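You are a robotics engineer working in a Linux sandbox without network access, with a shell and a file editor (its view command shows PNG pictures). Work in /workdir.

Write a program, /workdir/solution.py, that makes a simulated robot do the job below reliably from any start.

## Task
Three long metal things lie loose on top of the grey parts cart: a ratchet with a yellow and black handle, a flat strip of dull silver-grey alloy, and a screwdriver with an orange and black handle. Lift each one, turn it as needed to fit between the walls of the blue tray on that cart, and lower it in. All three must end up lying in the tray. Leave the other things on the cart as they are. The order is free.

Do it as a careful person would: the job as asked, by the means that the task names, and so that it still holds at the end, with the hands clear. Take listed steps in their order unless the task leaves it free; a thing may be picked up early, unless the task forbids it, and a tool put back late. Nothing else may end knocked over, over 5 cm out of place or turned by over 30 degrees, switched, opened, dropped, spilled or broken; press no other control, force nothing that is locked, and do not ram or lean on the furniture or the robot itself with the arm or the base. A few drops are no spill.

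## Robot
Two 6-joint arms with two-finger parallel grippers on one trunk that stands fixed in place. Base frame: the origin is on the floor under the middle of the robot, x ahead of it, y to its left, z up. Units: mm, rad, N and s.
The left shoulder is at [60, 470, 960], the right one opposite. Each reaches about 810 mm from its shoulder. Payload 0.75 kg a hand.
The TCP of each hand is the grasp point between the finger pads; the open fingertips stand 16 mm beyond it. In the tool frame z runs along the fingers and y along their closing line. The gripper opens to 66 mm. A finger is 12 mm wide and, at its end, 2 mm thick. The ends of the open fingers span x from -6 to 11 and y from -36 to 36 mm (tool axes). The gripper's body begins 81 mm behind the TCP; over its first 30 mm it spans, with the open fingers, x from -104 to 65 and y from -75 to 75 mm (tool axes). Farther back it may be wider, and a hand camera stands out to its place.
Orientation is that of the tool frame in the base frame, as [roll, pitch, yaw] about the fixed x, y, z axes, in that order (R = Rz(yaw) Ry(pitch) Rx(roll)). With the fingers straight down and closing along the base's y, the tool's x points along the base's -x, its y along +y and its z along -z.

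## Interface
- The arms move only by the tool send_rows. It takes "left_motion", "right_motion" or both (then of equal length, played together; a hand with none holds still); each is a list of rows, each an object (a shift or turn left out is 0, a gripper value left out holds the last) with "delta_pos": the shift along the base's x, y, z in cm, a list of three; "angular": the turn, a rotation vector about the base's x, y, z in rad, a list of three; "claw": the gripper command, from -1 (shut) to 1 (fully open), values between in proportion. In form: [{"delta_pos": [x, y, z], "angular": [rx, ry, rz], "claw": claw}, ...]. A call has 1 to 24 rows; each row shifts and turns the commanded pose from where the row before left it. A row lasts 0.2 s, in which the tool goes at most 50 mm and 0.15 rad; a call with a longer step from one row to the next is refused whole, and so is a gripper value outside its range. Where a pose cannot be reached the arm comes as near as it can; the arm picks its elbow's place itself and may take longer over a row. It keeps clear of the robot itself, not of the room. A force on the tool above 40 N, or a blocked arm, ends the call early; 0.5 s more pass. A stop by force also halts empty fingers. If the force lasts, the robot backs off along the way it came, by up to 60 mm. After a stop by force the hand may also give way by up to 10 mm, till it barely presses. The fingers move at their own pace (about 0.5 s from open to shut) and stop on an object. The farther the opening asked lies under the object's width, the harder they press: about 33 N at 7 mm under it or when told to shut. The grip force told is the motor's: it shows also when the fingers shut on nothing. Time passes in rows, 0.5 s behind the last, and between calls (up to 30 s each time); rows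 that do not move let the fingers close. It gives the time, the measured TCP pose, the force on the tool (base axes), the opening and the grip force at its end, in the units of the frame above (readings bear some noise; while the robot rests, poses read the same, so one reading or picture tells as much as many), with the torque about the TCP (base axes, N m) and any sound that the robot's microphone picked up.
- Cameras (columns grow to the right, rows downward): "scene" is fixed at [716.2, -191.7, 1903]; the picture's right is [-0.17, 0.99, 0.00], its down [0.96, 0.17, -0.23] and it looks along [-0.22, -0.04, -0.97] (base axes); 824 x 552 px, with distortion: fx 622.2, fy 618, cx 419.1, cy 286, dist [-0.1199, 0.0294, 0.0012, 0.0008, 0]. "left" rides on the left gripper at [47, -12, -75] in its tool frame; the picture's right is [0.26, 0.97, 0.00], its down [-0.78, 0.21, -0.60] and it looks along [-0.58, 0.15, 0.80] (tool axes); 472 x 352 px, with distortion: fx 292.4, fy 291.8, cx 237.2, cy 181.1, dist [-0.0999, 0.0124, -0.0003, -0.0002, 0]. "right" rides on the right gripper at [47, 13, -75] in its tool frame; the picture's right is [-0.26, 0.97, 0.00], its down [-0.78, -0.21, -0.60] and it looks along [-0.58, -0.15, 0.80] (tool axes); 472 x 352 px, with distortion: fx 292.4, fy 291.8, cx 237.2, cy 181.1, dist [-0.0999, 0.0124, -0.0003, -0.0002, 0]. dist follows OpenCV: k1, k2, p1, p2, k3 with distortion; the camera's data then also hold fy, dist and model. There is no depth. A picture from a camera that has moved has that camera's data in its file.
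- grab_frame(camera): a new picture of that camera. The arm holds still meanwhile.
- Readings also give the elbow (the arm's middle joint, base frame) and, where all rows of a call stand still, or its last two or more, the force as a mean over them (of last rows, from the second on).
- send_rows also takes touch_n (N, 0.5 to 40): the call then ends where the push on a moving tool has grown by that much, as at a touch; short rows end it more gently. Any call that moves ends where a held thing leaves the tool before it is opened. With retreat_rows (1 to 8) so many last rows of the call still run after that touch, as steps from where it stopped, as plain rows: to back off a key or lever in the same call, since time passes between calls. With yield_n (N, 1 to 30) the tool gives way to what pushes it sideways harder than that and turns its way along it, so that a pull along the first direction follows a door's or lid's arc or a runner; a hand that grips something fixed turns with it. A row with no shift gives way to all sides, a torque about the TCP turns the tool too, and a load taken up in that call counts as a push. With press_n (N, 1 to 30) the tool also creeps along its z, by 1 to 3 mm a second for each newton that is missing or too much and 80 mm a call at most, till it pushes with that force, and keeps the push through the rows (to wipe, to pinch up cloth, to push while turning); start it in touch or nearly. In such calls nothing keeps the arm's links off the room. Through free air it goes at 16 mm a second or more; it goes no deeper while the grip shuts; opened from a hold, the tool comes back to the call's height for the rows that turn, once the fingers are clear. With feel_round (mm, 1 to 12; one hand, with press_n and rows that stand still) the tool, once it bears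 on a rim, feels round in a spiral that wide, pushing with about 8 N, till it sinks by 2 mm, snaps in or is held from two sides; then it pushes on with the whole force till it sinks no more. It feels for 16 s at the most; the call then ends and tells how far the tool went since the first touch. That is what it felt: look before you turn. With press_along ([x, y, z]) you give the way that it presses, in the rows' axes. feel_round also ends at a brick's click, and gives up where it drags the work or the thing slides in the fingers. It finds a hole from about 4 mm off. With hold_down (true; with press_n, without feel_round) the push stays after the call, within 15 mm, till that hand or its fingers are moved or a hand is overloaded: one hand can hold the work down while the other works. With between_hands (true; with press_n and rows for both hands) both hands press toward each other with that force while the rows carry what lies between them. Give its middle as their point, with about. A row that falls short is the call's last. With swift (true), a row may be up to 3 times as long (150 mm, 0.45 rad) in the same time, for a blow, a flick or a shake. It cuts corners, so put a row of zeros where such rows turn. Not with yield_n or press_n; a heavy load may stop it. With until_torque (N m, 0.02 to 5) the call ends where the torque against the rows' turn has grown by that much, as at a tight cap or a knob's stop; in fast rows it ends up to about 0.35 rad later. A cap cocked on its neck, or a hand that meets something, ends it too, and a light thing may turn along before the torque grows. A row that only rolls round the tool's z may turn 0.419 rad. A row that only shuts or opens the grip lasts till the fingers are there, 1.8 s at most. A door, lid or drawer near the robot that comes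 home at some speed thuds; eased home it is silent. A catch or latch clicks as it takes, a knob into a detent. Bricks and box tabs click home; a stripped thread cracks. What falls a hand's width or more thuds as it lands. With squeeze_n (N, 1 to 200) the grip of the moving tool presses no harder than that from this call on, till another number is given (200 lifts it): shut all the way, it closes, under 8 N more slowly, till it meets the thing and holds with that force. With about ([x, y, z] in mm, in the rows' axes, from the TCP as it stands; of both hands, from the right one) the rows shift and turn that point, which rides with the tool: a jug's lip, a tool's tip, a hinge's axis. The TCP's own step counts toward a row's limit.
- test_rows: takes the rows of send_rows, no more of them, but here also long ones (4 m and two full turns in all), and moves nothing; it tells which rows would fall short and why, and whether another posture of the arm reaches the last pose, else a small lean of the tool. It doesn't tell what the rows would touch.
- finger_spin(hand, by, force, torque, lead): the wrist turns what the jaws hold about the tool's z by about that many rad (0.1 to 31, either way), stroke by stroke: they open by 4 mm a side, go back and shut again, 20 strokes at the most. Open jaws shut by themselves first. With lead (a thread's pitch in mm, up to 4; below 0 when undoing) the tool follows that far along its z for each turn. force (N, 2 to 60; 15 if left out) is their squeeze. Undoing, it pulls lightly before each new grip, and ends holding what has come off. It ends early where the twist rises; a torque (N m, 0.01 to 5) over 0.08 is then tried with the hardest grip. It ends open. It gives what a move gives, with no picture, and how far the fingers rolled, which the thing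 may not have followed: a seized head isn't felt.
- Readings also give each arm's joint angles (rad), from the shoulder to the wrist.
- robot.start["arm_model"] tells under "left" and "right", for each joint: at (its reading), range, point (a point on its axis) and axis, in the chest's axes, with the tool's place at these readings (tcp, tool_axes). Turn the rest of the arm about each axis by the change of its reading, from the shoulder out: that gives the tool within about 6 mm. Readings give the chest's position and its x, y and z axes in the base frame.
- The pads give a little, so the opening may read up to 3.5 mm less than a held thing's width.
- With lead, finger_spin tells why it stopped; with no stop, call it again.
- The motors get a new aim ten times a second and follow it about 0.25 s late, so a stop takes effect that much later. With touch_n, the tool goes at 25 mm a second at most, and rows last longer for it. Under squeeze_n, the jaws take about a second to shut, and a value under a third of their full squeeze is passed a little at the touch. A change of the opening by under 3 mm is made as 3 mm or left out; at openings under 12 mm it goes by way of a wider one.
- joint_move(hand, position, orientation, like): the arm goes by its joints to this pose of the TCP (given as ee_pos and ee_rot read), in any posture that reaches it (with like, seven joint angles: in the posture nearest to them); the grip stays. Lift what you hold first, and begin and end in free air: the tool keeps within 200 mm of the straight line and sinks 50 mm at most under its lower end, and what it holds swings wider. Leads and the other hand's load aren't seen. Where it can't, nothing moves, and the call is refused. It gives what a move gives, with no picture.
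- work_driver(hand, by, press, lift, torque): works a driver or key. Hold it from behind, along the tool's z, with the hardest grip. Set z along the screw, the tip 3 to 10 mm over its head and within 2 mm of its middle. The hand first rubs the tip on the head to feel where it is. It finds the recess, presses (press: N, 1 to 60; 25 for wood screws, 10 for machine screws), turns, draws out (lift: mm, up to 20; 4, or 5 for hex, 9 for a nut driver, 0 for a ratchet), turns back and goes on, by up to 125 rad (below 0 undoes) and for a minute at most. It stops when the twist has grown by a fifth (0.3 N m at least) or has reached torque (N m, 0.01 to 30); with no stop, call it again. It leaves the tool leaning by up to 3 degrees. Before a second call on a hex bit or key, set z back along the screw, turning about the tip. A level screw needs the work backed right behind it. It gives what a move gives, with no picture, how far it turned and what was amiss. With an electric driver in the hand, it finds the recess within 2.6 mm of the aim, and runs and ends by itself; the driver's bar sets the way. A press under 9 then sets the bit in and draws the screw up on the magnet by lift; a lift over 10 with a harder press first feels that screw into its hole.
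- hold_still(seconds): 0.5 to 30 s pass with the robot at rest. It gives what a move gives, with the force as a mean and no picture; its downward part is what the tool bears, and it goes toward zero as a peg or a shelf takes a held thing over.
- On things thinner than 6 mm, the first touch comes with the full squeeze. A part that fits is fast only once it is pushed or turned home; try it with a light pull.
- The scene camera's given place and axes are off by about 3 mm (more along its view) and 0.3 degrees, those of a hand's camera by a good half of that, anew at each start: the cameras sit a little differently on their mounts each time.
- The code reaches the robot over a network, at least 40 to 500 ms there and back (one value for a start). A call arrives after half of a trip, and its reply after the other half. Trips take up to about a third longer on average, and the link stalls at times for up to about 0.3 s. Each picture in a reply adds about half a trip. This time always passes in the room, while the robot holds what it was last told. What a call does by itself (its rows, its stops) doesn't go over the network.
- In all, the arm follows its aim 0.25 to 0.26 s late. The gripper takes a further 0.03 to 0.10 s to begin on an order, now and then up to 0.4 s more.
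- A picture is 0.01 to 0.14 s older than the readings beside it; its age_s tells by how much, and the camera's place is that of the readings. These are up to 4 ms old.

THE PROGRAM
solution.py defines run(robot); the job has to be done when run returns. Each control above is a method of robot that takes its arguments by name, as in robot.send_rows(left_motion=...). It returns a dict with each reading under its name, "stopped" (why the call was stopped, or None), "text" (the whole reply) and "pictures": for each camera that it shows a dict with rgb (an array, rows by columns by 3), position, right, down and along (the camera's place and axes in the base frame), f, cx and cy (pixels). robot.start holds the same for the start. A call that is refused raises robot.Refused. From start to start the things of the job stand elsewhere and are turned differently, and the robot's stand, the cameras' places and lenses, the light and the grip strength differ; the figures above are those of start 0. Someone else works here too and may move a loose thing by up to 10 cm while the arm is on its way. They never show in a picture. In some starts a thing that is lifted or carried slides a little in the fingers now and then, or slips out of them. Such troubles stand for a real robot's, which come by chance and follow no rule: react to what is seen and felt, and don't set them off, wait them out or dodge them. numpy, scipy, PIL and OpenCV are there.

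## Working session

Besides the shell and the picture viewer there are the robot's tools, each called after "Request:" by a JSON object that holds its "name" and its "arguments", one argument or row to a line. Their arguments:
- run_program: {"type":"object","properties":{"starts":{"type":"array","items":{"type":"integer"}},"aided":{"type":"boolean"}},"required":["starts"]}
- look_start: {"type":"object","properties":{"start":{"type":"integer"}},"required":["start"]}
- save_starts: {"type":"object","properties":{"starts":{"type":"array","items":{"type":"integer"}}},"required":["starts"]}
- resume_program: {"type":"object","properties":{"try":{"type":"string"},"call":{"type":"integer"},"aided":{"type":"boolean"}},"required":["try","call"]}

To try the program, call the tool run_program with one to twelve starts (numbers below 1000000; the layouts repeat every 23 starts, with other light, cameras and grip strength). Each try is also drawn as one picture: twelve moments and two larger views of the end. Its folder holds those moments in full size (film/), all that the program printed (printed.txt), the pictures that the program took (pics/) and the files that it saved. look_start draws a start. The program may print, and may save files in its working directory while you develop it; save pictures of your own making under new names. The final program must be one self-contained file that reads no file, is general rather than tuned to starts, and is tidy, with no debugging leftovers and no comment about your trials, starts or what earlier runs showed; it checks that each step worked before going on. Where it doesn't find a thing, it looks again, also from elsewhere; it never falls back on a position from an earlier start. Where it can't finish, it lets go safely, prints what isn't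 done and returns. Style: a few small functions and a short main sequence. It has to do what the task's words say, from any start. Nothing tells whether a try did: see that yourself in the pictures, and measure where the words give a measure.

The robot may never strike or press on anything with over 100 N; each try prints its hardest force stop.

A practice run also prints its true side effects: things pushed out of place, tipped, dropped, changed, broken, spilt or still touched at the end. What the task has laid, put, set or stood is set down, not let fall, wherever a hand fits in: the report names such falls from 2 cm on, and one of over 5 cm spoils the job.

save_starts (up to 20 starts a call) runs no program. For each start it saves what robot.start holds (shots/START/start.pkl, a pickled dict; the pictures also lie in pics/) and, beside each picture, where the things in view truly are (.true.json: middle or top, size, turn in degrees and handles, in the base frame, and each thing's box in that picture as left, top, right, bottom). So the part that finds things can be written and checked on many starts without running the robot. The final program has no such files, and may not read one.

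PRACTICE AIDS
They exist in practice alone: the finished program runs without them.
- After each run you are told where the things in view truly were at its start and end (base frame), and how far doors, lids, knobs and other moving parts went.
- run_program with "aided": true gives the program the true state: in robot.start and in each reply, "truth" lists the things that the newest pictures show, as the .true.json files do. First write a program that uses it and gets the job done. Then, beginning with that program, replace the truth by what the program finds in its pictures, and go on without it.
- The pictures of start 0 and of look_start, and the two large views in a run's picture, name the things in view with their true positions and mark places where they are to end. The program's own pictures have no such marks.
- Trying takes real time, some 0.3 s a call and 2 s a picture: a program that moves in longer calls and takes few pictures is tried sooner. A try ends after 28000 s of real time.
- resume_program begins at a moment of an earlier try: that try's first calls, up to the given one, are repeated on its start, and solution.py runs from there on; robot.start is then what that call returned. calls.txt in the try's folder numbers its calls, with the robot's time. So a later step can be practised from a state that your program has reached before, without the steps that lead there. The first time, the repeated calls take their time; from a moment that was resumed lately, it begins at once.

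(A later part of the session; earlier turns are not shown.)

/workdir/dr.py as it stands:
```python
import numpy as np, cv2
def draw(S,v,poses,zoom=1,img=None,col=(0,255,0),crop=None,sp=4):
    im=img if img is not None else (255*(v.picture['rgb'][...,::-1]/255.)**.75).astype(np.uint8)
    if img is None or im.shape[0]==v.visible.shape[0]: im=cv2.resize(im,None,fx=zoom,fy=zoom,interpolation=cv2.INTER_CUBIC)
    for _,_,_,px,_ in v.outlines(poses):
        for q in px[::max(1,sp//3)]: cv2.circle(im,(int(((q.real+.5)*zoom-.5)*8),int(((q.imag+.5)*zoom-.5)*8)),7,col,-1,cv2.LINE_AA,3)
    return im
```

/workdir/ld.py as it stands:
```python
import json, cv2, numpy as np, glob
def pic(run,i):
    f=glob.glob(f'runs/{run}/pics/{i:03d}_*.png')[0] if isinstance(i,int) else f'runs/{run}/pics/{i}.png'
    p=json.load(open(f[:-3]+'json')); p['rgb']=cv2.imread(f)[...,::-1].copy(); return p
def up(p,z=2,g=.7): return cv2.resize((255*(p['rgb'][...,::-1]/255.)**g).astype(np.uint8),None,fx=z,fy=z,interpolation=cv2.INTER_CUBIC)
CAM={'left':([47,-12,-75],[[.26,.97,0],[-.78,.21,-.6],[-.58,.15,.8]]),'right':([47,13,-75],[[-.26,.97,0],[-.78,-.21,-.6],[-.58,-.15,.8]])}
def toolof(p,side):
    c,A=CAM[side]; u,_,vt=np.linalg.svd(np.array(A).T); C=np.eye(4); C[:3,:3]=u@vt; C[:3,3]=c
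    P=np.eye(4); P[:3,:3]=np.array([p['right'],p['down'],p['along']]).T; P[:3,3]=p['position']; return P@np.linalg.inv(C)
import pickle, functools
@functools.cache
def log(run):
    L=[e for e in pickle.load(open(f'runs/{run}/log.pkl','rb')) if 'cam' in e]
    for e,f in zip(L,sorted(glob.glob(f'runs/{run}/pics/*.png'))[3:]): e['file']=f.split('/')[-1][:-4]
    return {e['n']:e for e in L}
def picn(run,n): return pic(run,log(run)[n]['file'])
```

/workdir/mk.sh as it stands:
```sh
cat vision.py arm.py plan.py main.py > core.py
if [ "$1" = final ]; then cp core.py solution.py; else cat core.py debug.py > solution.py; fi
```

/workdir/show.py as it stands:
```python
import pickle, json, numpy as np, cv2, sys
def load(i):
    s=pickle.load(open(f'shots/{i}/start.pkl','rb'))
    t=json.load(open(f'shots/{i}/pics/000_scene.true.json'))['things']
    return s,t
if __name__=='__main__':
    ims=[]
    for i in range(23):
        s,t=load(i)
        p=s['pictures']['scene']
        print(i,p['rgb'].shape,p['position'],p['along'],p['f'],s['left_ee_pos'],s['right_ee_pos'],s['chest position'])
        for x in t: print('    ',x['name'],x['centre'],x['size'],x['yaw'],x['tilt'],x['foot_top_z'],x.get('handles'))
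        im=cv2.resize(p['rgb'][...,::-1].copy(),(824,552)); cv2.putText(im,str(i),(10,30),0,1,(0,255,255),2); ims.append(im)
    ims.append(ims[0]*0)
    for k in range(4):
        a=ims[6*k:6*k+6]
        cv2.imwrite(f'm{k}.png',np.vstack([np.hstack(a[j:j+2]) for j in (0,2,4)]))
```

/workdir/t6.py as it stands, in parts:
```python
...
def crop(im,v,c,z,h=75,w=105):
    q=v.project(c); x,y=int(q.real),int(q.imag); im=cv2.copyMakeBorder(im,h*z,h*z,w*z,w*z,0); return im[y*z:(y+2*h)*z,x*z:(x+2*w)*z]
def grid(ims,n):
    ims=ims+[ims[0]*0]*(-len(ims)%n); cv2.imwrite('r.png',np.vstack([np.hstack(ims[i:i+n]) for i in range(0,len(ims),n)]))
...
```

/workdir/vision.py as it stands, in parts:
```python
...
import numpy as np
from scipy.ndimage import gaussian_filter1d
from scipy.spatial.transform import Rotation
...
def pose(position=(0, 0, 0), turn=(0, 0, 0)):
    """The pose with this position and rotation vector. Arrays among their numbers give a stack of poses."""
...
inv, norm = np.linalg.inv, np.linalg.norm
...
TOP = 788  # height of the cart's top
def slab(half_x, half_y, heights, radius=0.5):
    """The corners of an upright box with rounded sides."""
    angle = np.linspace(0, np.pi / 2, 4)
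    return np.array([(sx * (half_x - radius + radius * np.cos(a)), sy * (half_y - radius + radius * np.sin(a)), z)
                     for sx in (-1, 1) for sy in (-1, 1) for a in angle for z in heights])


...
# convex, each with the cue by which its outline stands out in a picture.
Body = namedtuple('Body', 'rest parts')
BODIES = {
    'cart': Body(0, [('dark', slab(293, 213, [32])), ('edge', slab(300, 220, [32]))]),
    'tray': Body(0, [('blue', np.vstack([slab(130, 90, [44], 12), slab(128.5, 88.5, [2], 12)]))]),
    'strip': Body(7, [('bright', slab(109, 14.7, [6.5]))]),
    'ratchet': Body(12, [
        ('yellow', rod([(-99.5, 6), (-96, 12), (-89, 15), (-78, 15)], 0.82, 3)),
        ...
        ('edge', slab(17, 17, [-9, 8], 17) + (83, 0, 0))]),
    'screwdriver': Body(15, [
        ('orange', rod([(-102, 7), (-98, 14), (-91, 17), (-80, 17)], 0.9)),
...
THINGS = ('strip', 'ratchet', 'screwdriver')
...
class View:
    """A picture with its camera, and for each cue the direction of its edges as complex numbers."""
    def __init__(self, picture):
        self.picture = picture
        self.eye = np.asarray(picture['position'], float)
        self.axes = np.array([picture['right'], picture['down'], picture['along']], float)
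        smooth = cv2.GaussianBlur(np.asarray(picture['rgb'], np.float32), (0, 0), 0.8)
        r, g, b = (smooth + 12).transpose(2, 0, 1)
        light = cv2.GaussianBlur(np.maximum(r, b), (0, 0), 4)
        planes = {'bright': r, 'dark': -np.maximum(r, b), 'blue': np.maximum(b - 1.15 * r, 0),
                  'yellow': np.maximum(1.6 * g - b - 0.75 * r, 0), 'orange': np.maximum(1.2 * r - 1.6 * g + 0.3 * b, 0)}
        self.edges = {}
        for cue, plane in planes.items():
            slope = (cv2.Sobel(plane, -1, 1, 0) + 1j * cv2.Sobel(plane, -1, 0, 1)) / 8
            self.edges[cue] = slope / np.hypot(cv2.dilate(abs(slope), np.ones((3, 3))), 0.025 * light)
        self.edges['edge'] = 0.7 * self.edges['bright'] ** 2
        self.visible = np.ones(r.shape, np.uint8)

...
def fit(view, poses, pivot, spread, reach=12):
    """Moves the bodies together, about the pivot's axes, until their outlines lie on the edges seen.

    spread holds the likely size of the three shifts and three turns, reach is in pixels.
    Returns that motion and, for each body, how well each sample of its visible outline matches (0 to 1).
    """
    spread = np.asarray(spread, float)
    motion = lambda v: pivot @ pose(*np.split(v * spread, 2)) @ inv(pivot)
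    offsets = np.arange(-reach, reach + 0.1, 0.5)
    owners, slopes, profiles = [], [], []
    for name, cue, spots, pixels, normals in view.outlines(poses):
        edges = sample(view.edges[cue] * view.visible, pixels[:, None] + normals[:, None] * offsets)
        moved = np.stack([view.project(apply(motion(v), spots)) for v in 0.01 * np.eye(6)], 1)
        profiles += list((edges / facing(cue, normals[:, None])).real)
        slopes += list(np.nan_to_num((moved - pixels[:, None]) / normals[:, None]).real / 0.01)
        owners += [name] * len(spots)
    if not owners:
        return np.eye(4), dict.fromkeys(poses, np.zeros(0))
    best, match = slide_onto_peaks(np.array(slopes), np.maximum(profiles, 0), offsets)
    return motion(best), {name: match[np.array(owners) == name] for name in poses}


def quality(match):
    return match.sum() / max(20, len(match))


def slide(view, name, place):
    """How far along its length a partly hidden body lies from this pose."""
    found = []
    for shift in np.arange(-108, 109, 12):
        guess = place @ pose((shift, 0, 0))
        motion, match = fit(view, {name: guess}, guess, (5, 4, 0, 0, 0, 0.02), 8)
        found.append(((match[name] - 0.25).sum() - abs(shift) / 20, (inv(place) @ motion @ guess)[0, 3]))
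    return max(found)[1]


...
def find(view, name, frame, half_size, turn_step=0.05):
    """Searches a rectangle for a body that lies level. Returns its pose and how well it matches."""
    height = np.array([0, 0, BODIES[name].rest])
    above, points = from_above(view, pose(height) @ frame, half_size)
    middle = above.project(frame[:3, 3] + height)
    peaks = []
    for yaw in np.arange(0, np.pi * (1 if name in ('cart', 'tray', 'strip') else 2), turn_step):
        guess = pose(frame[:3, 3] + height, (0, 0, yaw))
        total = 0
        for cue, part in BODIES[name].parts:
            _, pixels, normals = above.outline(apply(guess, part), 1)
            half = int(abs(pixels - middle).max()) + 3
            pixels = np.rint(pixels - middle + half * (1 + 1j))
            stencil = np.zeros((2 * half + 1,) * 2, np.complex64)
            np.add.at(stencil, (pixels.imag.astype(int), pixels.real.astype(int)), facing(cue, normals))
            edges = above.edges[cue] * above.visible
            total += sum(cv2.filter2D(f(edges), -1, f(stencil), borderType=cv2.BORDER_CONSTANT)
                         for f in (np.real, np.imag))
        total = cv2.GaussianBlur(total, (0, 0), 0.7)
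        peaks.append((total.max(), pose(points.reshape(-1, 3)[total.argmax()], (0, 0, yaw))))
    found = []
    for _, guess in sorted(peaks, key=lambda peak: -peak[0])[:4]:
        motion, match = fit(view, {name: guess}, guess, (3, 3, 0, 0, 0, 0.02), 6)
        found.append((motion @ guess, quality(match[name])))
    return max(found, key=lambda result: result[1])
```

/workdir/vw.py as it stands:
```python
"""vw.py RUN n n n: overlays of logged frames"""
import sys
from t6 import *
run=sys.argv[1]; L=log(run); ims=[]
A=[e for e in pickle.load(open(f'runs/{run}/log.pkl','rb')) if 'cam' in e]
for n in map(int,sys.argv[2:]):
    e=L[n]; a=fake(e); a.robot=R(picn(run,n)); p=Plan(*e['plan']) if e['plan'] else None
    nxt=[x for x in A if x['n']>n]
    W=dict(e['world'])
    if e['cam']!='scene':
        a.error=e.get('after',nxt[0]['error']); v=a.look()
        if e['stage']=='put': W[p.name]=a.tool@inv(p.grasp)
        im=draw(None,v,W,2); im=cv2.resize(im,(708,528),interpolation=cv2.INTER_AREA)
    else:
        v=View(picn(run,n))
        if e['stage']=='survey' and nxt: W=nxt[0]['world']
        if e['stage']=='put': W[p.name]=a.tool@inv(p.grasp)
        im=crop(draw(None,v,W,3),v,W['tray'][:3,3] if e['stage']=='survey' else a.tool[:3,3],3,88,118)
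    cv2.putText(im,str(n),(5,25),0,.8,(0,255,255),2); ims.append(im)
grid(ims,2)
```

View /workdir/r.png

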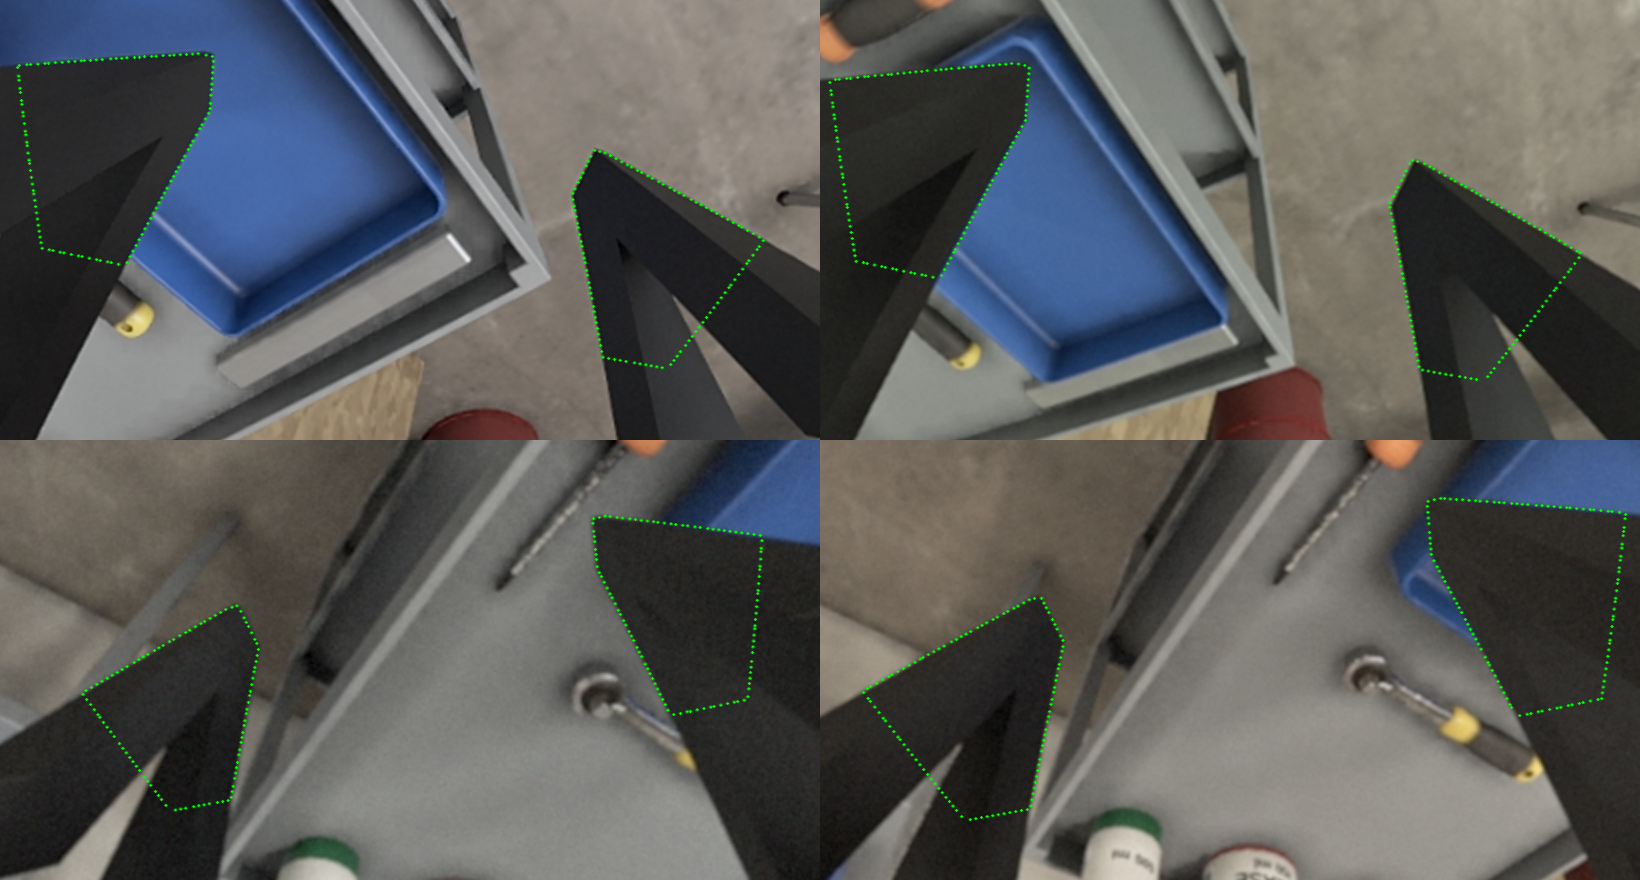

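```bash
cd /workdir && export OMP_NUM_THREADS=1
grep -h "find.*screw" runs/009_start5/trace.txt runs/009_start8/trace.txt; python vw.py 009_start5 104 67 && cp r.png r2.png && python vw.py 009_start8 100 67 && python -c "
import cv2,numpy as np; cv2.imwrite('r.png',np.vstack([cv2.imread('r2.png'),cv2.imread('r.png')]))"
```

```text
  find #3 screwdriver 0.55 [382.   11.8 803. ] -44.3
  find #34 screwdriver 0.54 [382.   11.8 803. ] -44.3
  find #67 screwdriver 0.55 [382.1  11.7 803. ] -44.3
  find #104 screwdriver 0.39 [522.4  48.6 803. ] 45.3
  find #121 screwdriver 0.38 [522.7  47.9 803. ] 45.2
  find #140 screwdriver 0.37 [513.6  59.4 803. ] 42.3
  find #159 screwdriver 0.39 [514.9  59.1 803. ] 42.4
  find #3 screwdriver 0.51 [368.4 -48.1 803. ] -45.0
  find #35 screwdriver 0.51 [368.5 -48.1 803. ] -44.9
  find #67 screwdriver 0.51 [368.4 -47.9 803. ] -44.9
  find #100 screwdriver 0.35 [506.2 -16.5 803. ] 37.8
  find #120 screwdriver 0.36 [501.7 -12.  803. ] 37.5
  find #144 screwdriver 0.35 [492.5  -1.8 803. ] 37.0
  find #171 screwdriver 0.35 [488.5   9.5 803. ] 37.0
```

View /workdir/r.png

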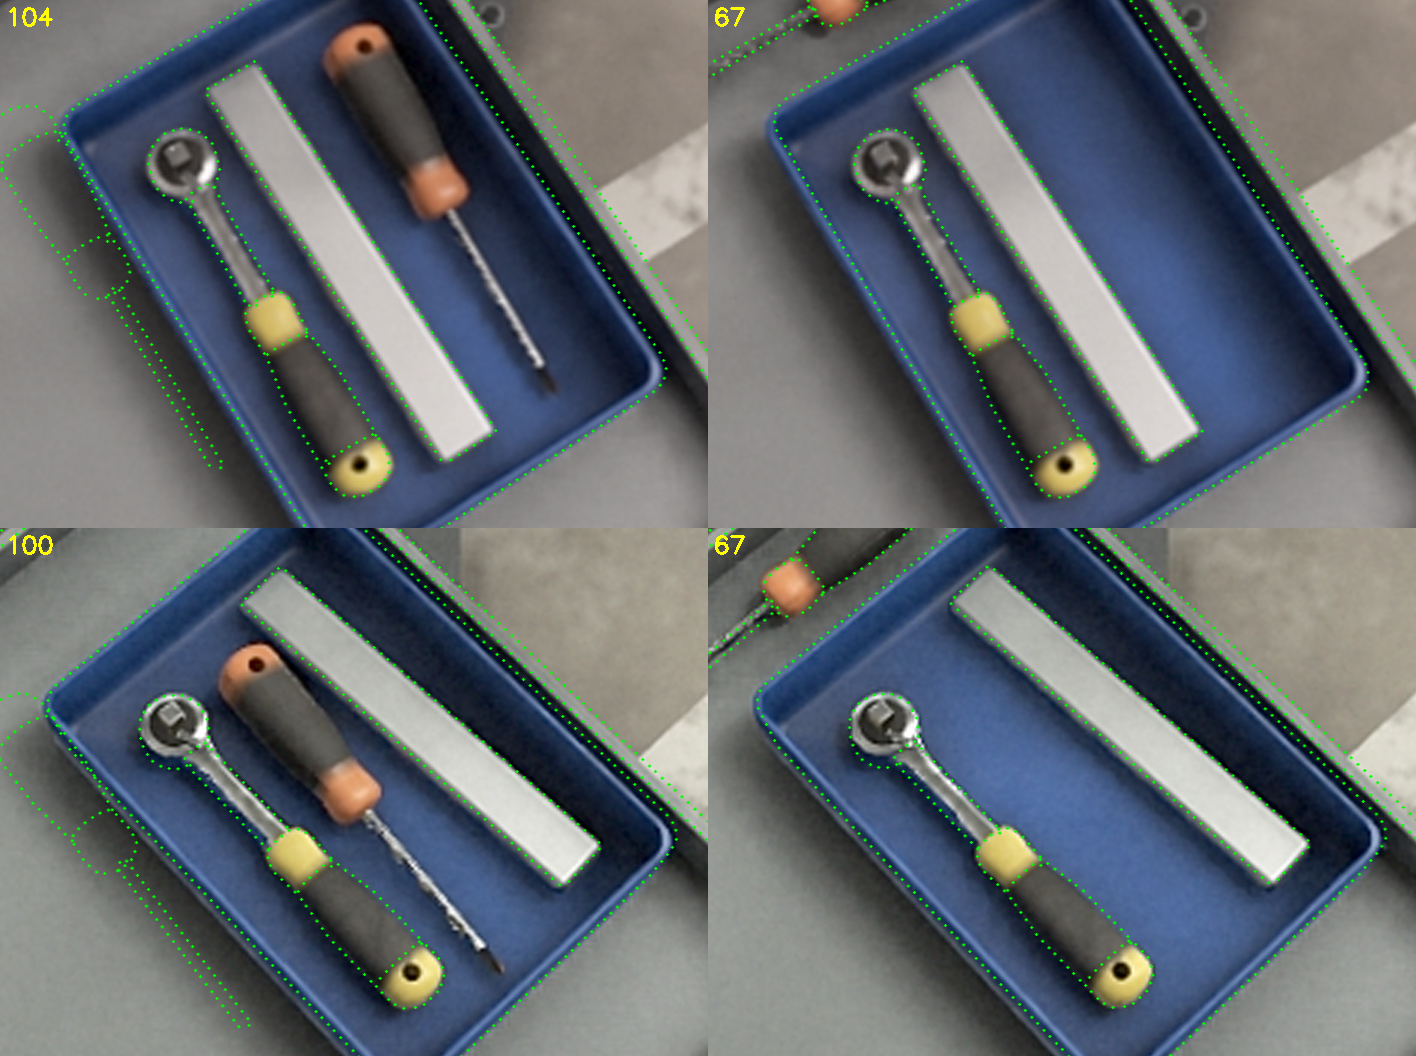

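```bash
cd /workdir && export OMP_NUM_THREADS=1 && python - <<'E'
s=open('vision.py').read()
s=s.replace("""        self.edges['edge'] = 0.7 * self.edges['bright'] ** 2
""","""        doubled = self.edges['bright'] ** 2
        self.edges['edge'] = doubled - gaussian_filter(doubled, 5)
""").replace("from scipy.ndimage import gaussian_filter1d","from scipy.ndimage import gaussian_filter, gaussian_filter1d")
s=s.replace("""        owners += [name] * len(spots)
""","""        owners += [name if cue == BODIES[name].key else ''] * len(spots)
""")
s=s.replace("Body = namedtuple('Body', 'rest parts')","Body = namedtuple('Body', 'rest key parts')")
s=s.replace("'cart': Body(0, [","'cart': Body(0, 'dark', [").replace("'tray': Body(0, [","'tray': Body(0, 'blue', [").replace("Body(7, [","Body(7, 'bright', [").replace("Body(12, [","Body(12, 'yellow', [").replace("Body(15, [","Body(15, 'orange', [")
s=s.replace("""            edges = above.edges[cue] * above.visible
""","""            edges = above.edges[cue] * above.visible * (2 if cue == BODIES[name].key else 1)
""")
open('vision.py','w').write(s)
E
cat > tf.py <<'E'
"""find on survey frames with truth"""
import sys,time
from t6 import *
from show import load
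N={'ratchet':'ratchet','parts tray':'tray','dull alloy trim strip':'strip','cross screwdriver':'screwdriver'}
def TW(T):
    W={n:pose([*v[:2],TOP+BODIES[n].rest],(0,0,np.radians(v[3]+(90 if n=='tray' else 0)))) for n,v in T.items()}
    W['cart']=W['tray']@pose((0,-190,0),(0,0,-np.pi/2)); return W
def cases(pats):
    for pat in pats:
        if pat=='shots':
            for i in range(23):
                s,t=load(i); yield f'shot{i}',s['pictures']['scene'],{N[x['name']]:(*x['centre'],x['yaw'],x['tilt']) for x in t if x['name'] in N}
        else:
            for d in sorted(glob.glob(f'runs/{pat}*')):
                r=d[5:]; last=None
                for n,e in log(r).items():
                    if e['stage']=='survey' and e['cam']=='scene' and e['truth'] and e['truth']!=last: last=e['truth']; yield f'{r[:4]}{r[9:]}#{n}',picn(r,n),e['truth']
if __name__=='__main__':
  for tag,p,T0 in cases(sys.argv[1:]):
    T=TW(T0); v=View(p); F={'cart':find(v,'cart',pose((600,0,TOP)),(550,600),.025)}
    for n in ('tray',)+THINGS: F[n]=find(v,n,F['cart'][0],(310,230))
    row=f'{tag:11s}'
    C=T['tray']@inv(F['tray'][0] if F['tray'][0][:3,0]@T['tray'][:3,0]>0 else F['tray'][0]@pose(turn=(0,0,np.pi)))
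    for n,(q,m) in F.items():
        d=inv(T[n])@(q if n=='tray' else C@q); a=np.degrees(np.arctan2(d[1,0],d[0,0])); a=(a+90)%180-90 if n in('cart','tray','strip') else a
        row+=f' |{n[:3]} {m:.2f} {d[0,3]:3.0f} {d[1,3]:3.0f} {a:4.1f}'+(f' t{T0[n][4]}' if n in T0 and T0[n][4] else '')
    print(row,flush=True)
E
sh mk.sh; (python tf.py shots > a.txt &  python tf.py 007 009 > b.txt; wait); cat a.txt b.txt
```

```text
shot0       |car 0.87   4  -1 -0.3 |tra 0.85   4   4  0.3 |str 0.76   4   1 -0.4 |rat 0.48  -0   5  0.7 |scr 0.78  -0   0 -0.2
shot1       |car 0.82   1  -1 -0.1 |tra 0.88   0   7 -0.2 |str 0.89  -2  -1 -0.5 |rat 0.60  -3   2  0.1 |scr 0.77  -0  -2 -0.7
shot2       |car 0.82   1  -0 -0.1 |tra 0.87   0   0  0.3 |str 0.85   1   0 -0.4 |rat 0.60  -2   2  0.4 |scr 0.81  -2   0 -0.2
shot3       |car 0.80   2   0  0.0 |tra 0.75  -1  -1 -0.0 |str 0.76   2   1  0.2 |rat 0.62  -2   2 -0.3 |scr 0.74  -0   1  1.9
shot4       |car 0.72   0  -0  0.1 |tra 0.76  -3   6  0.7 |str 0.90   3   0 -0.4 |rat 0.65  -0   4  0.3 |scr 0.77  -2  -3  0.0
shot5       |car 0.72   6  -2 -0.5 |tra 0.52  -4   4 -0.1 |str 0.67   5  -1 -0.7 |rat 0.47  -1   6 -0.4 |scr 0.80   4  -1 -0.2
shot6       |car 0.75   2   1  0.1 |tra 0.74  -3  -4 -0.2 |str 0.85   0   1  0.3 |rat 0.57  -3   2  0.1 |scr 0.80   2   1  1.5
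shot7       |car 0.76   3  -1 -0.2 |tra 0.85  -1   6 -0.0 |str 0.74   1  -1 -0.4 |rat 0.60  -2   3 -1.0 |scr 0.76   1   0 -0.0
shot8       |car 0.66   4  -1 -0.3 |tra 0.79  -2   4 -0.0 |str 0.65   2  -0 -0.6 |rat 0.58  -1   3 -0.0 |scr 0.72   1   1  1.7
shot9       |car 0.61   1  -2 -0.3 |tra 0.78   4   2 -0.0 |str 0.86   1  -3 -0.4 |rat 0.56  -1   4  0.7 |scr 0.72   0  -1 -2.2
shot10      |car 0.80   3   0 -0.0 |tra 0.86  10  -4  0.8 |str 0.90   3  -1  0.5 |rat 0.53  -2   4  0.3 |scr 0.81  -0  -1 -0.5
shot11      |car 0.81   2  -3 -0.4 |tra 0.87   2  -2 -0.1 |str 0.92  -0  -2 -0.4 |rat 0.60  -1   2 -1.0 |scr 0.81  -0  -4 -2.2
shot12      |car 0.89   2  -1 -0.1 |tra 0.91  -7  -0  0.7 |str 0.79   2   0 -0.4 |rat 0.64  -2   3  0.2 |scr 0.77  -2  -1 -0.2
shot13      |car 0.89   4  -0 -0.1 |tra 0.87  -4  -0 -0.1 |str 0.66   1   1 -0.4 |rat 0.60  -3   5  0.1 |scr 0.77   2  -0 -0.1
shot14      |car 0.63   1  -2 -0.6 |tra 0.77   3   0  0.5 |str 0.84   2  -1 -0.6 |rat 0.46  -0   1 -1.1 |scr 0.81  -3   0  0.3
shot15      |car 0.83   4   1  0.3 |tra 0.85   4   1  0.1 |str 0.77   2  -0  0.2 |rat 0.46  -3   3 -0.3 |scr 0.79   0   1  0.6
shot16      |car 0.77   2  -1 -0.2 |tra 0.66  -0   3  0.6 |str 0.87   4  -0 -0.5 |rat 0.54  -1   3 -0.0 |scr 0.80  -1  -2  0.0
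shot17      |car 0.79   3  -3 -0.9 |tra 0.61   3   6  0.5 |str 0.88   5   1 -1.1 |rat 0.68   0   6 -0.5 |scr 0.77  -1  -2 -0.8
shot18      |car 0.75   1  -0  0.2 |tra 0.84  -4   2 -0.2 |str 0.88  -0  -1  0.4 |rat 0.64  -3   2  1.3 |scr 0.77   1  -2 -1.0
shot19      |car 0.75   1  -0 -0.1 |tra 0.90   1   4 -0.1 |str 0.74   0  -0 -0.4 |rat 0.56  -2   2  0.3 |scr 0.77   0  -1  0.1
shot20      |car 0.78   1   0  0.1 |tra 0.87   7   3  0.3 |str 0.87   1   0  0.2 |rat 0.62  -1   2 -0.1 |scr 0.79  -1  -1  1.2
shot21      |car 0.68   3   5  1.5 |tra 0.51  -2   4 -1.4 |str 0.76  -2   1  1.2 |rat 0.61  -6   3  1.8 |scr 0.80   5   3  1.9
shot22      |car 0.70   1   2  0.6 |tra 0.68   0   1 -0.7 |str 0.80  -3   0  0.5 |rat 0.45  -5  -0 -0.8 |scr 0.80   2   1  1.1
007_11#3    |car 0.81   2  -1  0.3 |tra 0.86   2  -2 -0.8 |str 0.92  -2  -1  0.3 |rat 0.59  -3   3  1.6 |scr 0.81   2  -4 -1.4
007_11#38   |car 0.81   5   9  0.6 |tra 0.83   2  -1 -0.1 |str 0.90  -1  -1 -0.8 |rat 0.59  -2   2 -1.0 |scr 0.83   0  -4 -2.2
007_11#77   |car 0.81   6   8  0.8 |tra 0.86   1  -2 -0.3 |str 0.91   1  -0  0.3 |rat 0.59  -2   2 -0.8 |scr 0.77  -1  -2  1.4
007_11#110  |car 0.81   6  10  0.9 |tra 0.85   1  -2 -0.3 |str 0.90   0  -0  0.2 |rat 0.47  -4   3  1.0 |scr 0.79  -0  -1 -0.3
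007_2#3     |car 0.83   1  -0 -0.1 |tra 0.87   0   0  0.3 |str 0.85   0   0 -0.4 |rat 0.58  -2   2  0.4 |scr 0.80  -3   1 -0.2
007_2#11    |car 0.83   1  -0 -0.1 |tra 0.88   0   0  0.2 |str 0.85   0   0 -0.4 |rat 0.56  -2   2 -0.5 |scr 0.82  -2   1 -0.1
007_2#59    |car 0.83  -0 -46  0.0 |tra 0.86   1   0  0.1 |str 0.74   0   1 -0.6 |rat 0.53  -3   2 -0.5 |scr 0.80  -2   0 -0.0
007_2#79    |car 0.84   2 -50 -0.2 |tra 0.84   1   1  0.3 |str 0.67   1  -0 -0.4 |rat 0.56  -2   2 -0.7 |scr 0.81  -1  -0 -0.2
007_5#3     |car 0.72   2  -2 -0.3 |tra 0.77  -4   1 -0.2 |str 0.68   1  -1 -0.6 |rat 0.50  -1   2 -0.3 |scr 0.80   1  -1 -0.1
007_5#25    |car 0.69  14  -4 -0.4 |tra 0.61  -5   1 -0.2 |str 0.67   1  -1 -0.6 |rat 0.49  -0   3  0.9 |scr 0.81   1   0 -0.2
007_5#60    |car 0.68  14  -4 -0.4 |tra 0.56  -5   1  0.8 |str 0.67   4  -2 -1.6 |rat 0.32 -95   2 -178.1 |scr 0.81  -2  -0 -1.1
007_5#99    |car 0.71   2 -85 -3.4 |tra 0.62  -5   1 -0.2 |str 0.85   1   2  0.5 |rat 0.31  -1   5  2.2 |scr 0.80   1   0 -0.3
007_5#135   |car 0.70   2 -85 -3.4 |tra 0.62  -5   1 -0.2 |str 0.85   1   2  0.5 |rat 0.33  -0   2 -0.7 |scr 0.79  -2  -3 -0.9
009_11#3    |car 0.81   2  -1  0.3 |tra 0.86   2  -2 -0.8 |str 0.92  -2  -1  0.3 |rat 0.59  -3   2 -0.3 |scr 0.81   2  -4 -1.4
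009_11#41   |car 0.80   1  -1  0.3 |tra 0.79   2  -1 -0.8 |str 0.82   0  -3 -0.1 t11 |rat 0.61  -3   3  1.5 |scr 0.78   2  -1  0.5
009_11#78   |car 0.80   1  -3 -0.4 |tra 0.80   2  -1 -0.1 |str 0.82   1  -3 -0.8 t11 |rat 0.61  -1   2 -1.0 |scr 0.81  -1  -3  0.1
009_11#112  |car 0.80   2  -3 -0.5 |tra 0.85   2  -2 -0.0 |str 0.90   0  -0  0.3 |rat 0.61  -1   1 -1.1 |scr 0.82  -1  -1  0.2
009_11#141  |car 0.80   2  -3 -0.4 |tra 0.85   1  -1 -0.0 |str 0.90  -1  -1  0.3 |rat 0.52  -3   2  0.9 |scr 0.79   0  -2  0.2
009_5#3     |car 0.72   2  -2 -0.3 |tra 0.77  -4   1 -0.2 |str 0.68   1  -1 -0.6 |rat 0.50  -1   2 -0.3 |scr 0.80   1  -1 -0.1
009_5#34    |car 0.72   2  -2 -0.4 |tra 0.76  -4   1 -0.2 |str 0.87   1   2  0.7 |rat 0.49  -1   2 -0.3 |scr 0.80   1  -1 -0.1
009_5#67    |car 0.72  -0   3  1.3 |tra 0.57  -5   2 -1.8 |str 0.88   1   3  1.5 |rat 0.33  -1   3  1.6 |scr 0.80   7   1  1.5
009_5#104   |car 0.72  -3  -3 -0.4 |tra 0.71  -5   0 -0.1 |str 0.88   1   1 -0.1 |rat 0.32   0   2 -0.2 |scr 0.79  -4  -2 -0.9
009_5#140   |car 0.70   9   9  4.1 |tra 0.51  -5   1 -1.7 |str 0.88   1   2  1.7 |rat 0.33  -1   5  4.1 |scr 0.79  -4  -3 -0.5
009_5#159   |car 0.71   7   2  2.2 |tra 0.72  -5  -0  0.2 |str 0.88   1   0 -0.9 |rat 0.34 -94  -0 -176.5 |scr 0.79  -2  -1 -0.9
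009_8#3     |car 0.66   3  -1 -0.2 |tra 0.78  -2   3 -0.1 |str 0.65   1  -0 -0.6 |rat 0.60  -1   3  0.1 |scr 0.73   1   1  1.8
009_8#35    |car 0.66   3  -1 -0.2 |tra 0.79  -2   3 -0.1 |str 0.86  -1  -1  0.3 |rat 0.62  -1   2 -0.1 |scr 0.73   1   1  1.8
009_8#67    |car 0.66   3  -1 -0.2 |tra 0.80  -2   3 -0.1 |str 0.86  -1  -1  0.3 |rat 0.37 -94  -0 -176.2 |scr 0.72   1   2  1.8
009_8#100   |car 0.66   3  -1 -0.3 |tra 0.79  -2   3 -0.1 |str 0.86  -1  -3  0.2 |rat 0.38 -95   1 -176.2 |scr 0.72  -3  -3 -1.2
009_8#120   |car 0.65   7   5  1.9 |tra 0.72  -2   3 -0.3 |str 0.85  -1  -1  0.4 |rat 0.37  -1   2  0.0 |scr 0.72  -3  -2 -0.6
009_8#144   |car 0.63   9   2  1.3 |tra 0.71  -2   2  0.4 |str 0.85   0  -0 -0.5 |rat 0.39  -0   1 -0.0 |scr 0.73  -3  -2 -1.6
009_8#171   |car 0.63  13  -5 -0.1 |tra 0.64  -2   2  0.8 |str 0.85   0  -0 -1.0 |rat 0.37  -0   1 -2.0 |scr 0.72  -3  -2 -2.5
```

```bash
cd /workdir && export OMP_NUM_THREADS=1 && cat > cue.py <<'E'
from t6 import *
p=picn('009_start5',67); v=View(p); W={'cart':find(v,'cart',pose((600,0,TOP)),(550,600),.025)[0]}
for n in ('tray',)+THINGS: W[n]=find(v,n,W['cart'],(310,230))[0]
c=W['tray'][:3,3]; z=4; ims=[crop(draw(None,v,W,z),v,c,z,100,100)]
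r,g,b=cv2.GaussianBlur(p['rgb'].astype(np.float32),(0,0),.8).transpose(2,0,1)+12
for pl in (128+2*(b-1.15*r),255*abs(v.edges['blue']),128+2*(1.6*g-b-.75*r)):
    im=cv2.cvtColor(cv2.resize(pl.clip(0,255).astype(np.uint8),None,fx=z,fy=z,interpolation=cv2.INTER_CUBIC),cv2.COLOR_GRAY2BGR)
    ims.append(crop(draw(None,v,W,z,im,(0,0,255)),v,c,z,100,100))
grid(ims,2)
E
python cue.py
```

```text
(no output)
```

View /workdir/r.png

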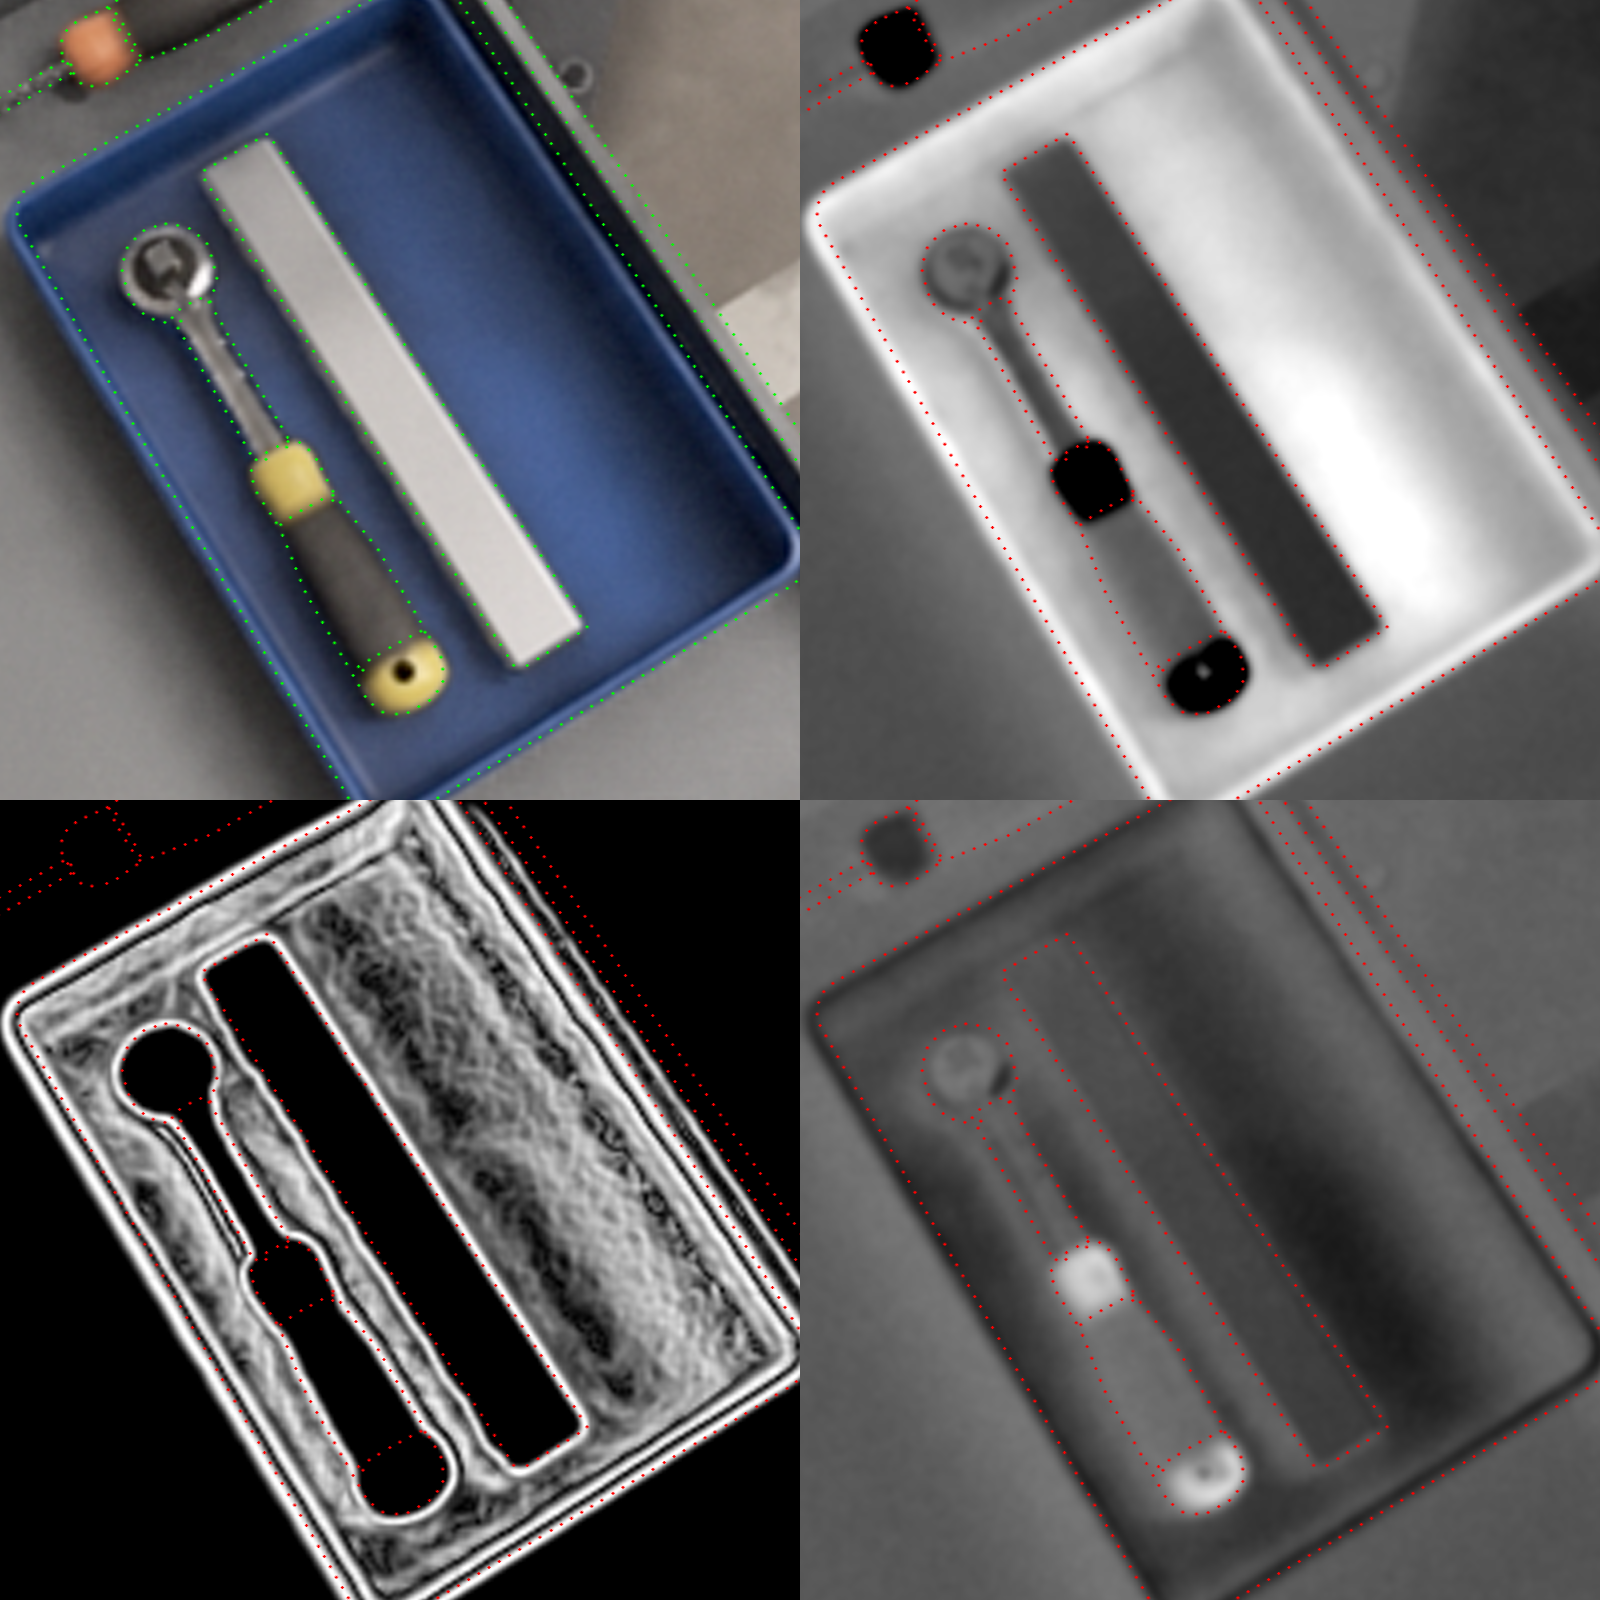

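```bash
cd /workdir && export OMP_NUM_THREADS=1 && python - <<'E'
s=open('vision.py').read()
s=s.replace("""'blue': np.maximum(b - 1.15 * r, 0),
                  'yellow': np.maximum(1.6 * g - b - 0.75 * r, 0), 'orange': np.maximum(1.2 * r - 1.6 * g + 0.3 * b, 0)}""","""'blue': np.maximum(b - 1.15 * r, 0),
                  'warm': np.maximum(r - 1.35 * b, 0)}""")
s=s.replace("""        doubled = self""","""        yellow = gaussian_filter(planes['warm'] ** 2 * (g - 0.53 * r - 0.47 * b), 2) > 0
        self.edges['yellow'], self.edges['orange'] = self.edges['warm'] * yellow, self.edges['warm'] * ~yellow
        doubled = self""")
s=s.replace("""[('blue', np.vstack([slab(130, 90, [44], 12), slab(128.5, 88.5, [2], 12)]))]""","""[('blue', slab(130, 90, [44], 12)), ('blue', slab(129.5, 89.5, [2, 44], 12))]""")
a=s.index("    found = []\n    for _, guess in sorted(peaks")
s=s[:a]+"""    guess = max(peaks, key=lambda peak: peak[0])[1]
    motion, match = fit(view, {name: guess}, guess, (3, 3, 0, 0, 0, 0.02), 6)
    return motion @ guess, quality(match[name])
"""
open('vision.py','w').write(s)
E
sh mk.sh; (python tf.py shots > a.txt &  python tf.py 007 009 > b.txt; wait); cat a.txt b.txt | awk 'NR%2==0 || NR<3'; cat > st.py <<'E'
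import sys,re,numpy as np
np.set_printoptions(precision=2,suppress=True,linewidth=200)
L=[l.split('|')[1:] for f in sys.argv[1:] for l in open(f)]
for k in range(5):
    A=np.array([[float(x) for x in l[k].split()[1:5]] for l in L]); print(L[0][k][:3],'min',A.min(0),'med',np.median(A,0),'max',A.max(0))
E
python st.py a.txt b.txt
```

```text
shot0       |car 0.87   2  -1 -0.3 |tra 0.73   4   2  0.2 |str 0.76   3   1 -0.4 |rat 0.69  -1   2 -1.0 |scr 0.75  -2  -0 -0.1
shot1       |car 0.81   0  -0  0.0 |tra 0.81  -0   7 -0.3 |str 0.89  -2  -0 -0.5 |rat 0.63  -3   2  0.1 |scr 0.70   0  -1 -0.6
shot3       |car 0.80   2  -0  0.0 |tra 0.70  -1  -1 -0.0 |str 0.75   1   1 -0.3 |rat 0.69  -1   2 -0.4 |scr 0.68  -0   1  1.9
shot5       |car 0.72   3  -2 -0.4 |tra 0.76  -5   1 -0.2 |str 0.67   2  -0 -0.6 |rat 0.66  -1   3 -0.3 |scr 0.69   1  -0 -0.1
shot7       |car 0.74   1   1  0.4 |tra 0.78  -1   5 -0.7 |str 0.74  -2  -0  0.3 |rat 0.68  -4   2 -0.3 |scr 0.70   2   1  0.6
shot9       |car 0.60  -1  -0 -0.3 |tra 0.66   2  -0 -0.0 |str 0.86  -1  -1 -0.4 |rat 0.55  -3   1 -1.1 |scr 0.66  -1   1 -0.6
shot11      |car 0.81   2  -2 -0.2 |tra 0.80   1  -2 -0.2 |str 0.92  -1  -1 -0.3 |rat 0.65  -3   2 -0.9 |scr 0.69  -0  -6 -4.8
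shot13      |car 0.89   2  -0 -0.0 |tra 0.77  -4  -2 -0.1 |str 0.66  -0   1 -0.4 |rat 0.76  -3   3  0.2 |scr 0.74   0   1  1.4
shot15      |car 0.83   3   1  0.4 |tra 0.77   4  -0 -0.0 |str 0.77   1  -0  0.4 |rat 0.71  -3   2 -0.1 |scr 0.75  -0   1  0.7
shot17      |car 0.79   3  -3 -0.7 |tra 0.56   3   6  0.3 |str 0.88   5   1 -1.0 |rat 0.68  -0   6 -1.2 |scr 0.71  -0  -2 -0.7
shot19      |car 0.75   2  -1 -0.2 |tra 0.73   1   5  0.1 |str 0.75   2  -1 -0.5 |rat 0.56  -2   3 -1.4 |scr 0.66   1  -1 -0.0
shot21      |car 0.67   3  -3 -0.9 |tra 0.56  -2   4  1.0 |str 0.75   5  -1 -1.2 |rat 0.79   1   2 -0.6 |scr 0.78  -2   1 -0.4
007_11#3    |car 0.81   2  -2 -0.3 |tra 0.79   1  -2 -0.2 |str 0.92  -0  -1 -0.3 |rat 0.65  -3   2 -0.9 |scr 0.69  -0  -5 -4.7
007_11#77   |car 0.81   6   9  0.7 |tra 0.79   0  -2 -0.2 |str 0.91   2  -0  0.2 |rat 0.65  -3   2 -0.9 |scr 0.53   1  -2 -0.4
007_2#3     |car 0.83   1  -0 -0.1 |tra 0.87   1   0  0.2 |str 0.85   0   0 -0.3 |rat 0.64  -2   2 -0.9 |scr 0.61  -3   2  2.3
007_2#59    |car 0.83  -0 -46  0.1 |tra 0.83   1   0  0.1 |str 0.73   0   1 -0.5 |rat 0.66  -3   2 -0.4 |scr 0.73  -1   0  0.0
007_5#3     |car 0.72   2  -1 -0.3 |tra 0.80  -5   1 -0.3 |str 0.68   1  -0 -0.5 |rat 0.67  -2   2 -0.3 |scr 0.69   1  -0 -0.0
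007_5#60    |car 0.68  14  -4 -0.3 |tra 0.57  -5   1  0.8 |str 0.67   4  -1 -1.6 |rat 0.37   1   2 -0.9 |scr 0.69  -2   1  0.7
007_5#135   |car 0.70   2 -85 -3.4 |tra 0.63  -5   2 -0.1 |str 0.85   1   2  0.4 |rat 0.46  -1   2 -0.9 |scr 0.47  -2  -3 -1.1
009_11#41   |car 0.80   1  -1 -0.3 |tra 0.75   0  -1 -0.2 |str 0.82   2  -3 -0.7 t11 |rat 0.64  -2   2 -1.0 |scr 0.72   0  -4 -4.7
009_11#112  |car 0.80   2  -1 -0.3 |tra 0.77   0  -2 -0.1 |str 0.90   2  -0  0.4 |rat 0.64  -2   1 -1.0 |scr 0.59   1  -1  0.2
009_5#3     |car 0.72   2  -1 -0.3 |tra 0.81  -5   1 -0.3 |str 0.68   1  -0 -0.5 |rat 0.67  -2   2 -0.3 |scr 0.69   1  -0 -0.0
009_5#67    |car 0.72  -1  -2 -0.4 |tra 0.69  -5   1 -0.2 |str 0.88   1   2 -0.2 |rat 0.42  -0   2 -0.2 |scr 0.69   1  -0 -0.1
009_5#140   |car 0.70   9   4  2.4 |tra 0.52  -5   1  0.0 |str 0.88   1   2 -0.1 |rat 0.44   0   3 -0.1 |scr 0.64  -2  -3 -1.2
009_8#3     |car 0.66   2  -1 -0.2 |tra 0.69  -2   2 -0.1 |str 0.65   1  -0 -0.6 |rat 0.58  -1   2 -0.0 |scr 0.67   0   1  1.7
009_8#67    |car 0.66   2  -1 -0.2 |tra 0.68  -2   2 -0.1 |str 0.86  -1  -1  0.3 |rat 0.32  -0   2 -0.8 |scr 0.66   0   1  1.7
009_8#120   |car 0.64   7   5  1.8 |tra 0.63  -2   2 -0.1 |str 0.86  -1  -1  0.3 |rat 0.35  -1   2 -0.2 |scr 0.53  -3  -2 -0.8
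009_8#171   |car 0.63  12  -4  0.3 |tra 0.67  -2   1  0.4 |str 0.85  -0   1 -0.7 |rat 0.31  -1   0 -1.6 |scr 0.54  -3  -0 -2.1
car min [  0.6  -3.  -85.   -3.4] med [ 0.74  2.   -1.   -0.2 ] max [ 0.89 14.   11.    2.4 ]
tra min [ 0.52 -7.   -4.   -0.7 ] med [ 0.73 -1.    1.   -0.1 ] max [ 0.87 10.    7.    1.  ]
str min [ 0.65 -2.   -3.   -1.6 ] med [ 0.85  1.    0.   -0.3 ] max [0.92 5.   2.   0.6 ]
rat min [ 0.3 -5.   0.  -1.8] med [ 0.64 -2.    2.   -0.4 ] max [0.79 1.   6.   1.1 ]
scr min [ 0.47 -3.   -6.   -4.9 ] med [ 0.69  0.    0.   -0.1 ] max [0.78 2.   2.   2.3 ]
```

```bash
cd /workdir && export OMP_NUM_THREADS=1 && cat > cue.py <<'E'
from t6 import *
ims=[]
for run,k,name in (('009_start11',3,'screwdriver'),('009_start8',67,'ratchet')):
    p=picn(run,k); v=View(p); C=find(v,'cart',pose((600,0,TOP)),(550,600),.025)[0]
    W={name:find(v,name,C,(310,230))[0]}
    c=W[name][:3,3]; z=5; ims+=[crop(draw(None,v,W,z),v,c,z,55,55)]
    for pl in (255*abs(v.edges[BODIES[name].key]),255*abs(v.edges['edge'])):
        im=cv2.cvtColor(cv2.resize(pl.clip(0,255).astype(np.uint8),None,fx=z,fy=z,interpolation=cv2.INTER_CUBIC),cv2.COLOR_GRAY2BGR)
        ims.append(crop(draw(None,v,W,z,im,(0,0,255)),v,c,z,55,55))
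grid(ims,3)
E
python cue.py
```

```text
(no output)
```

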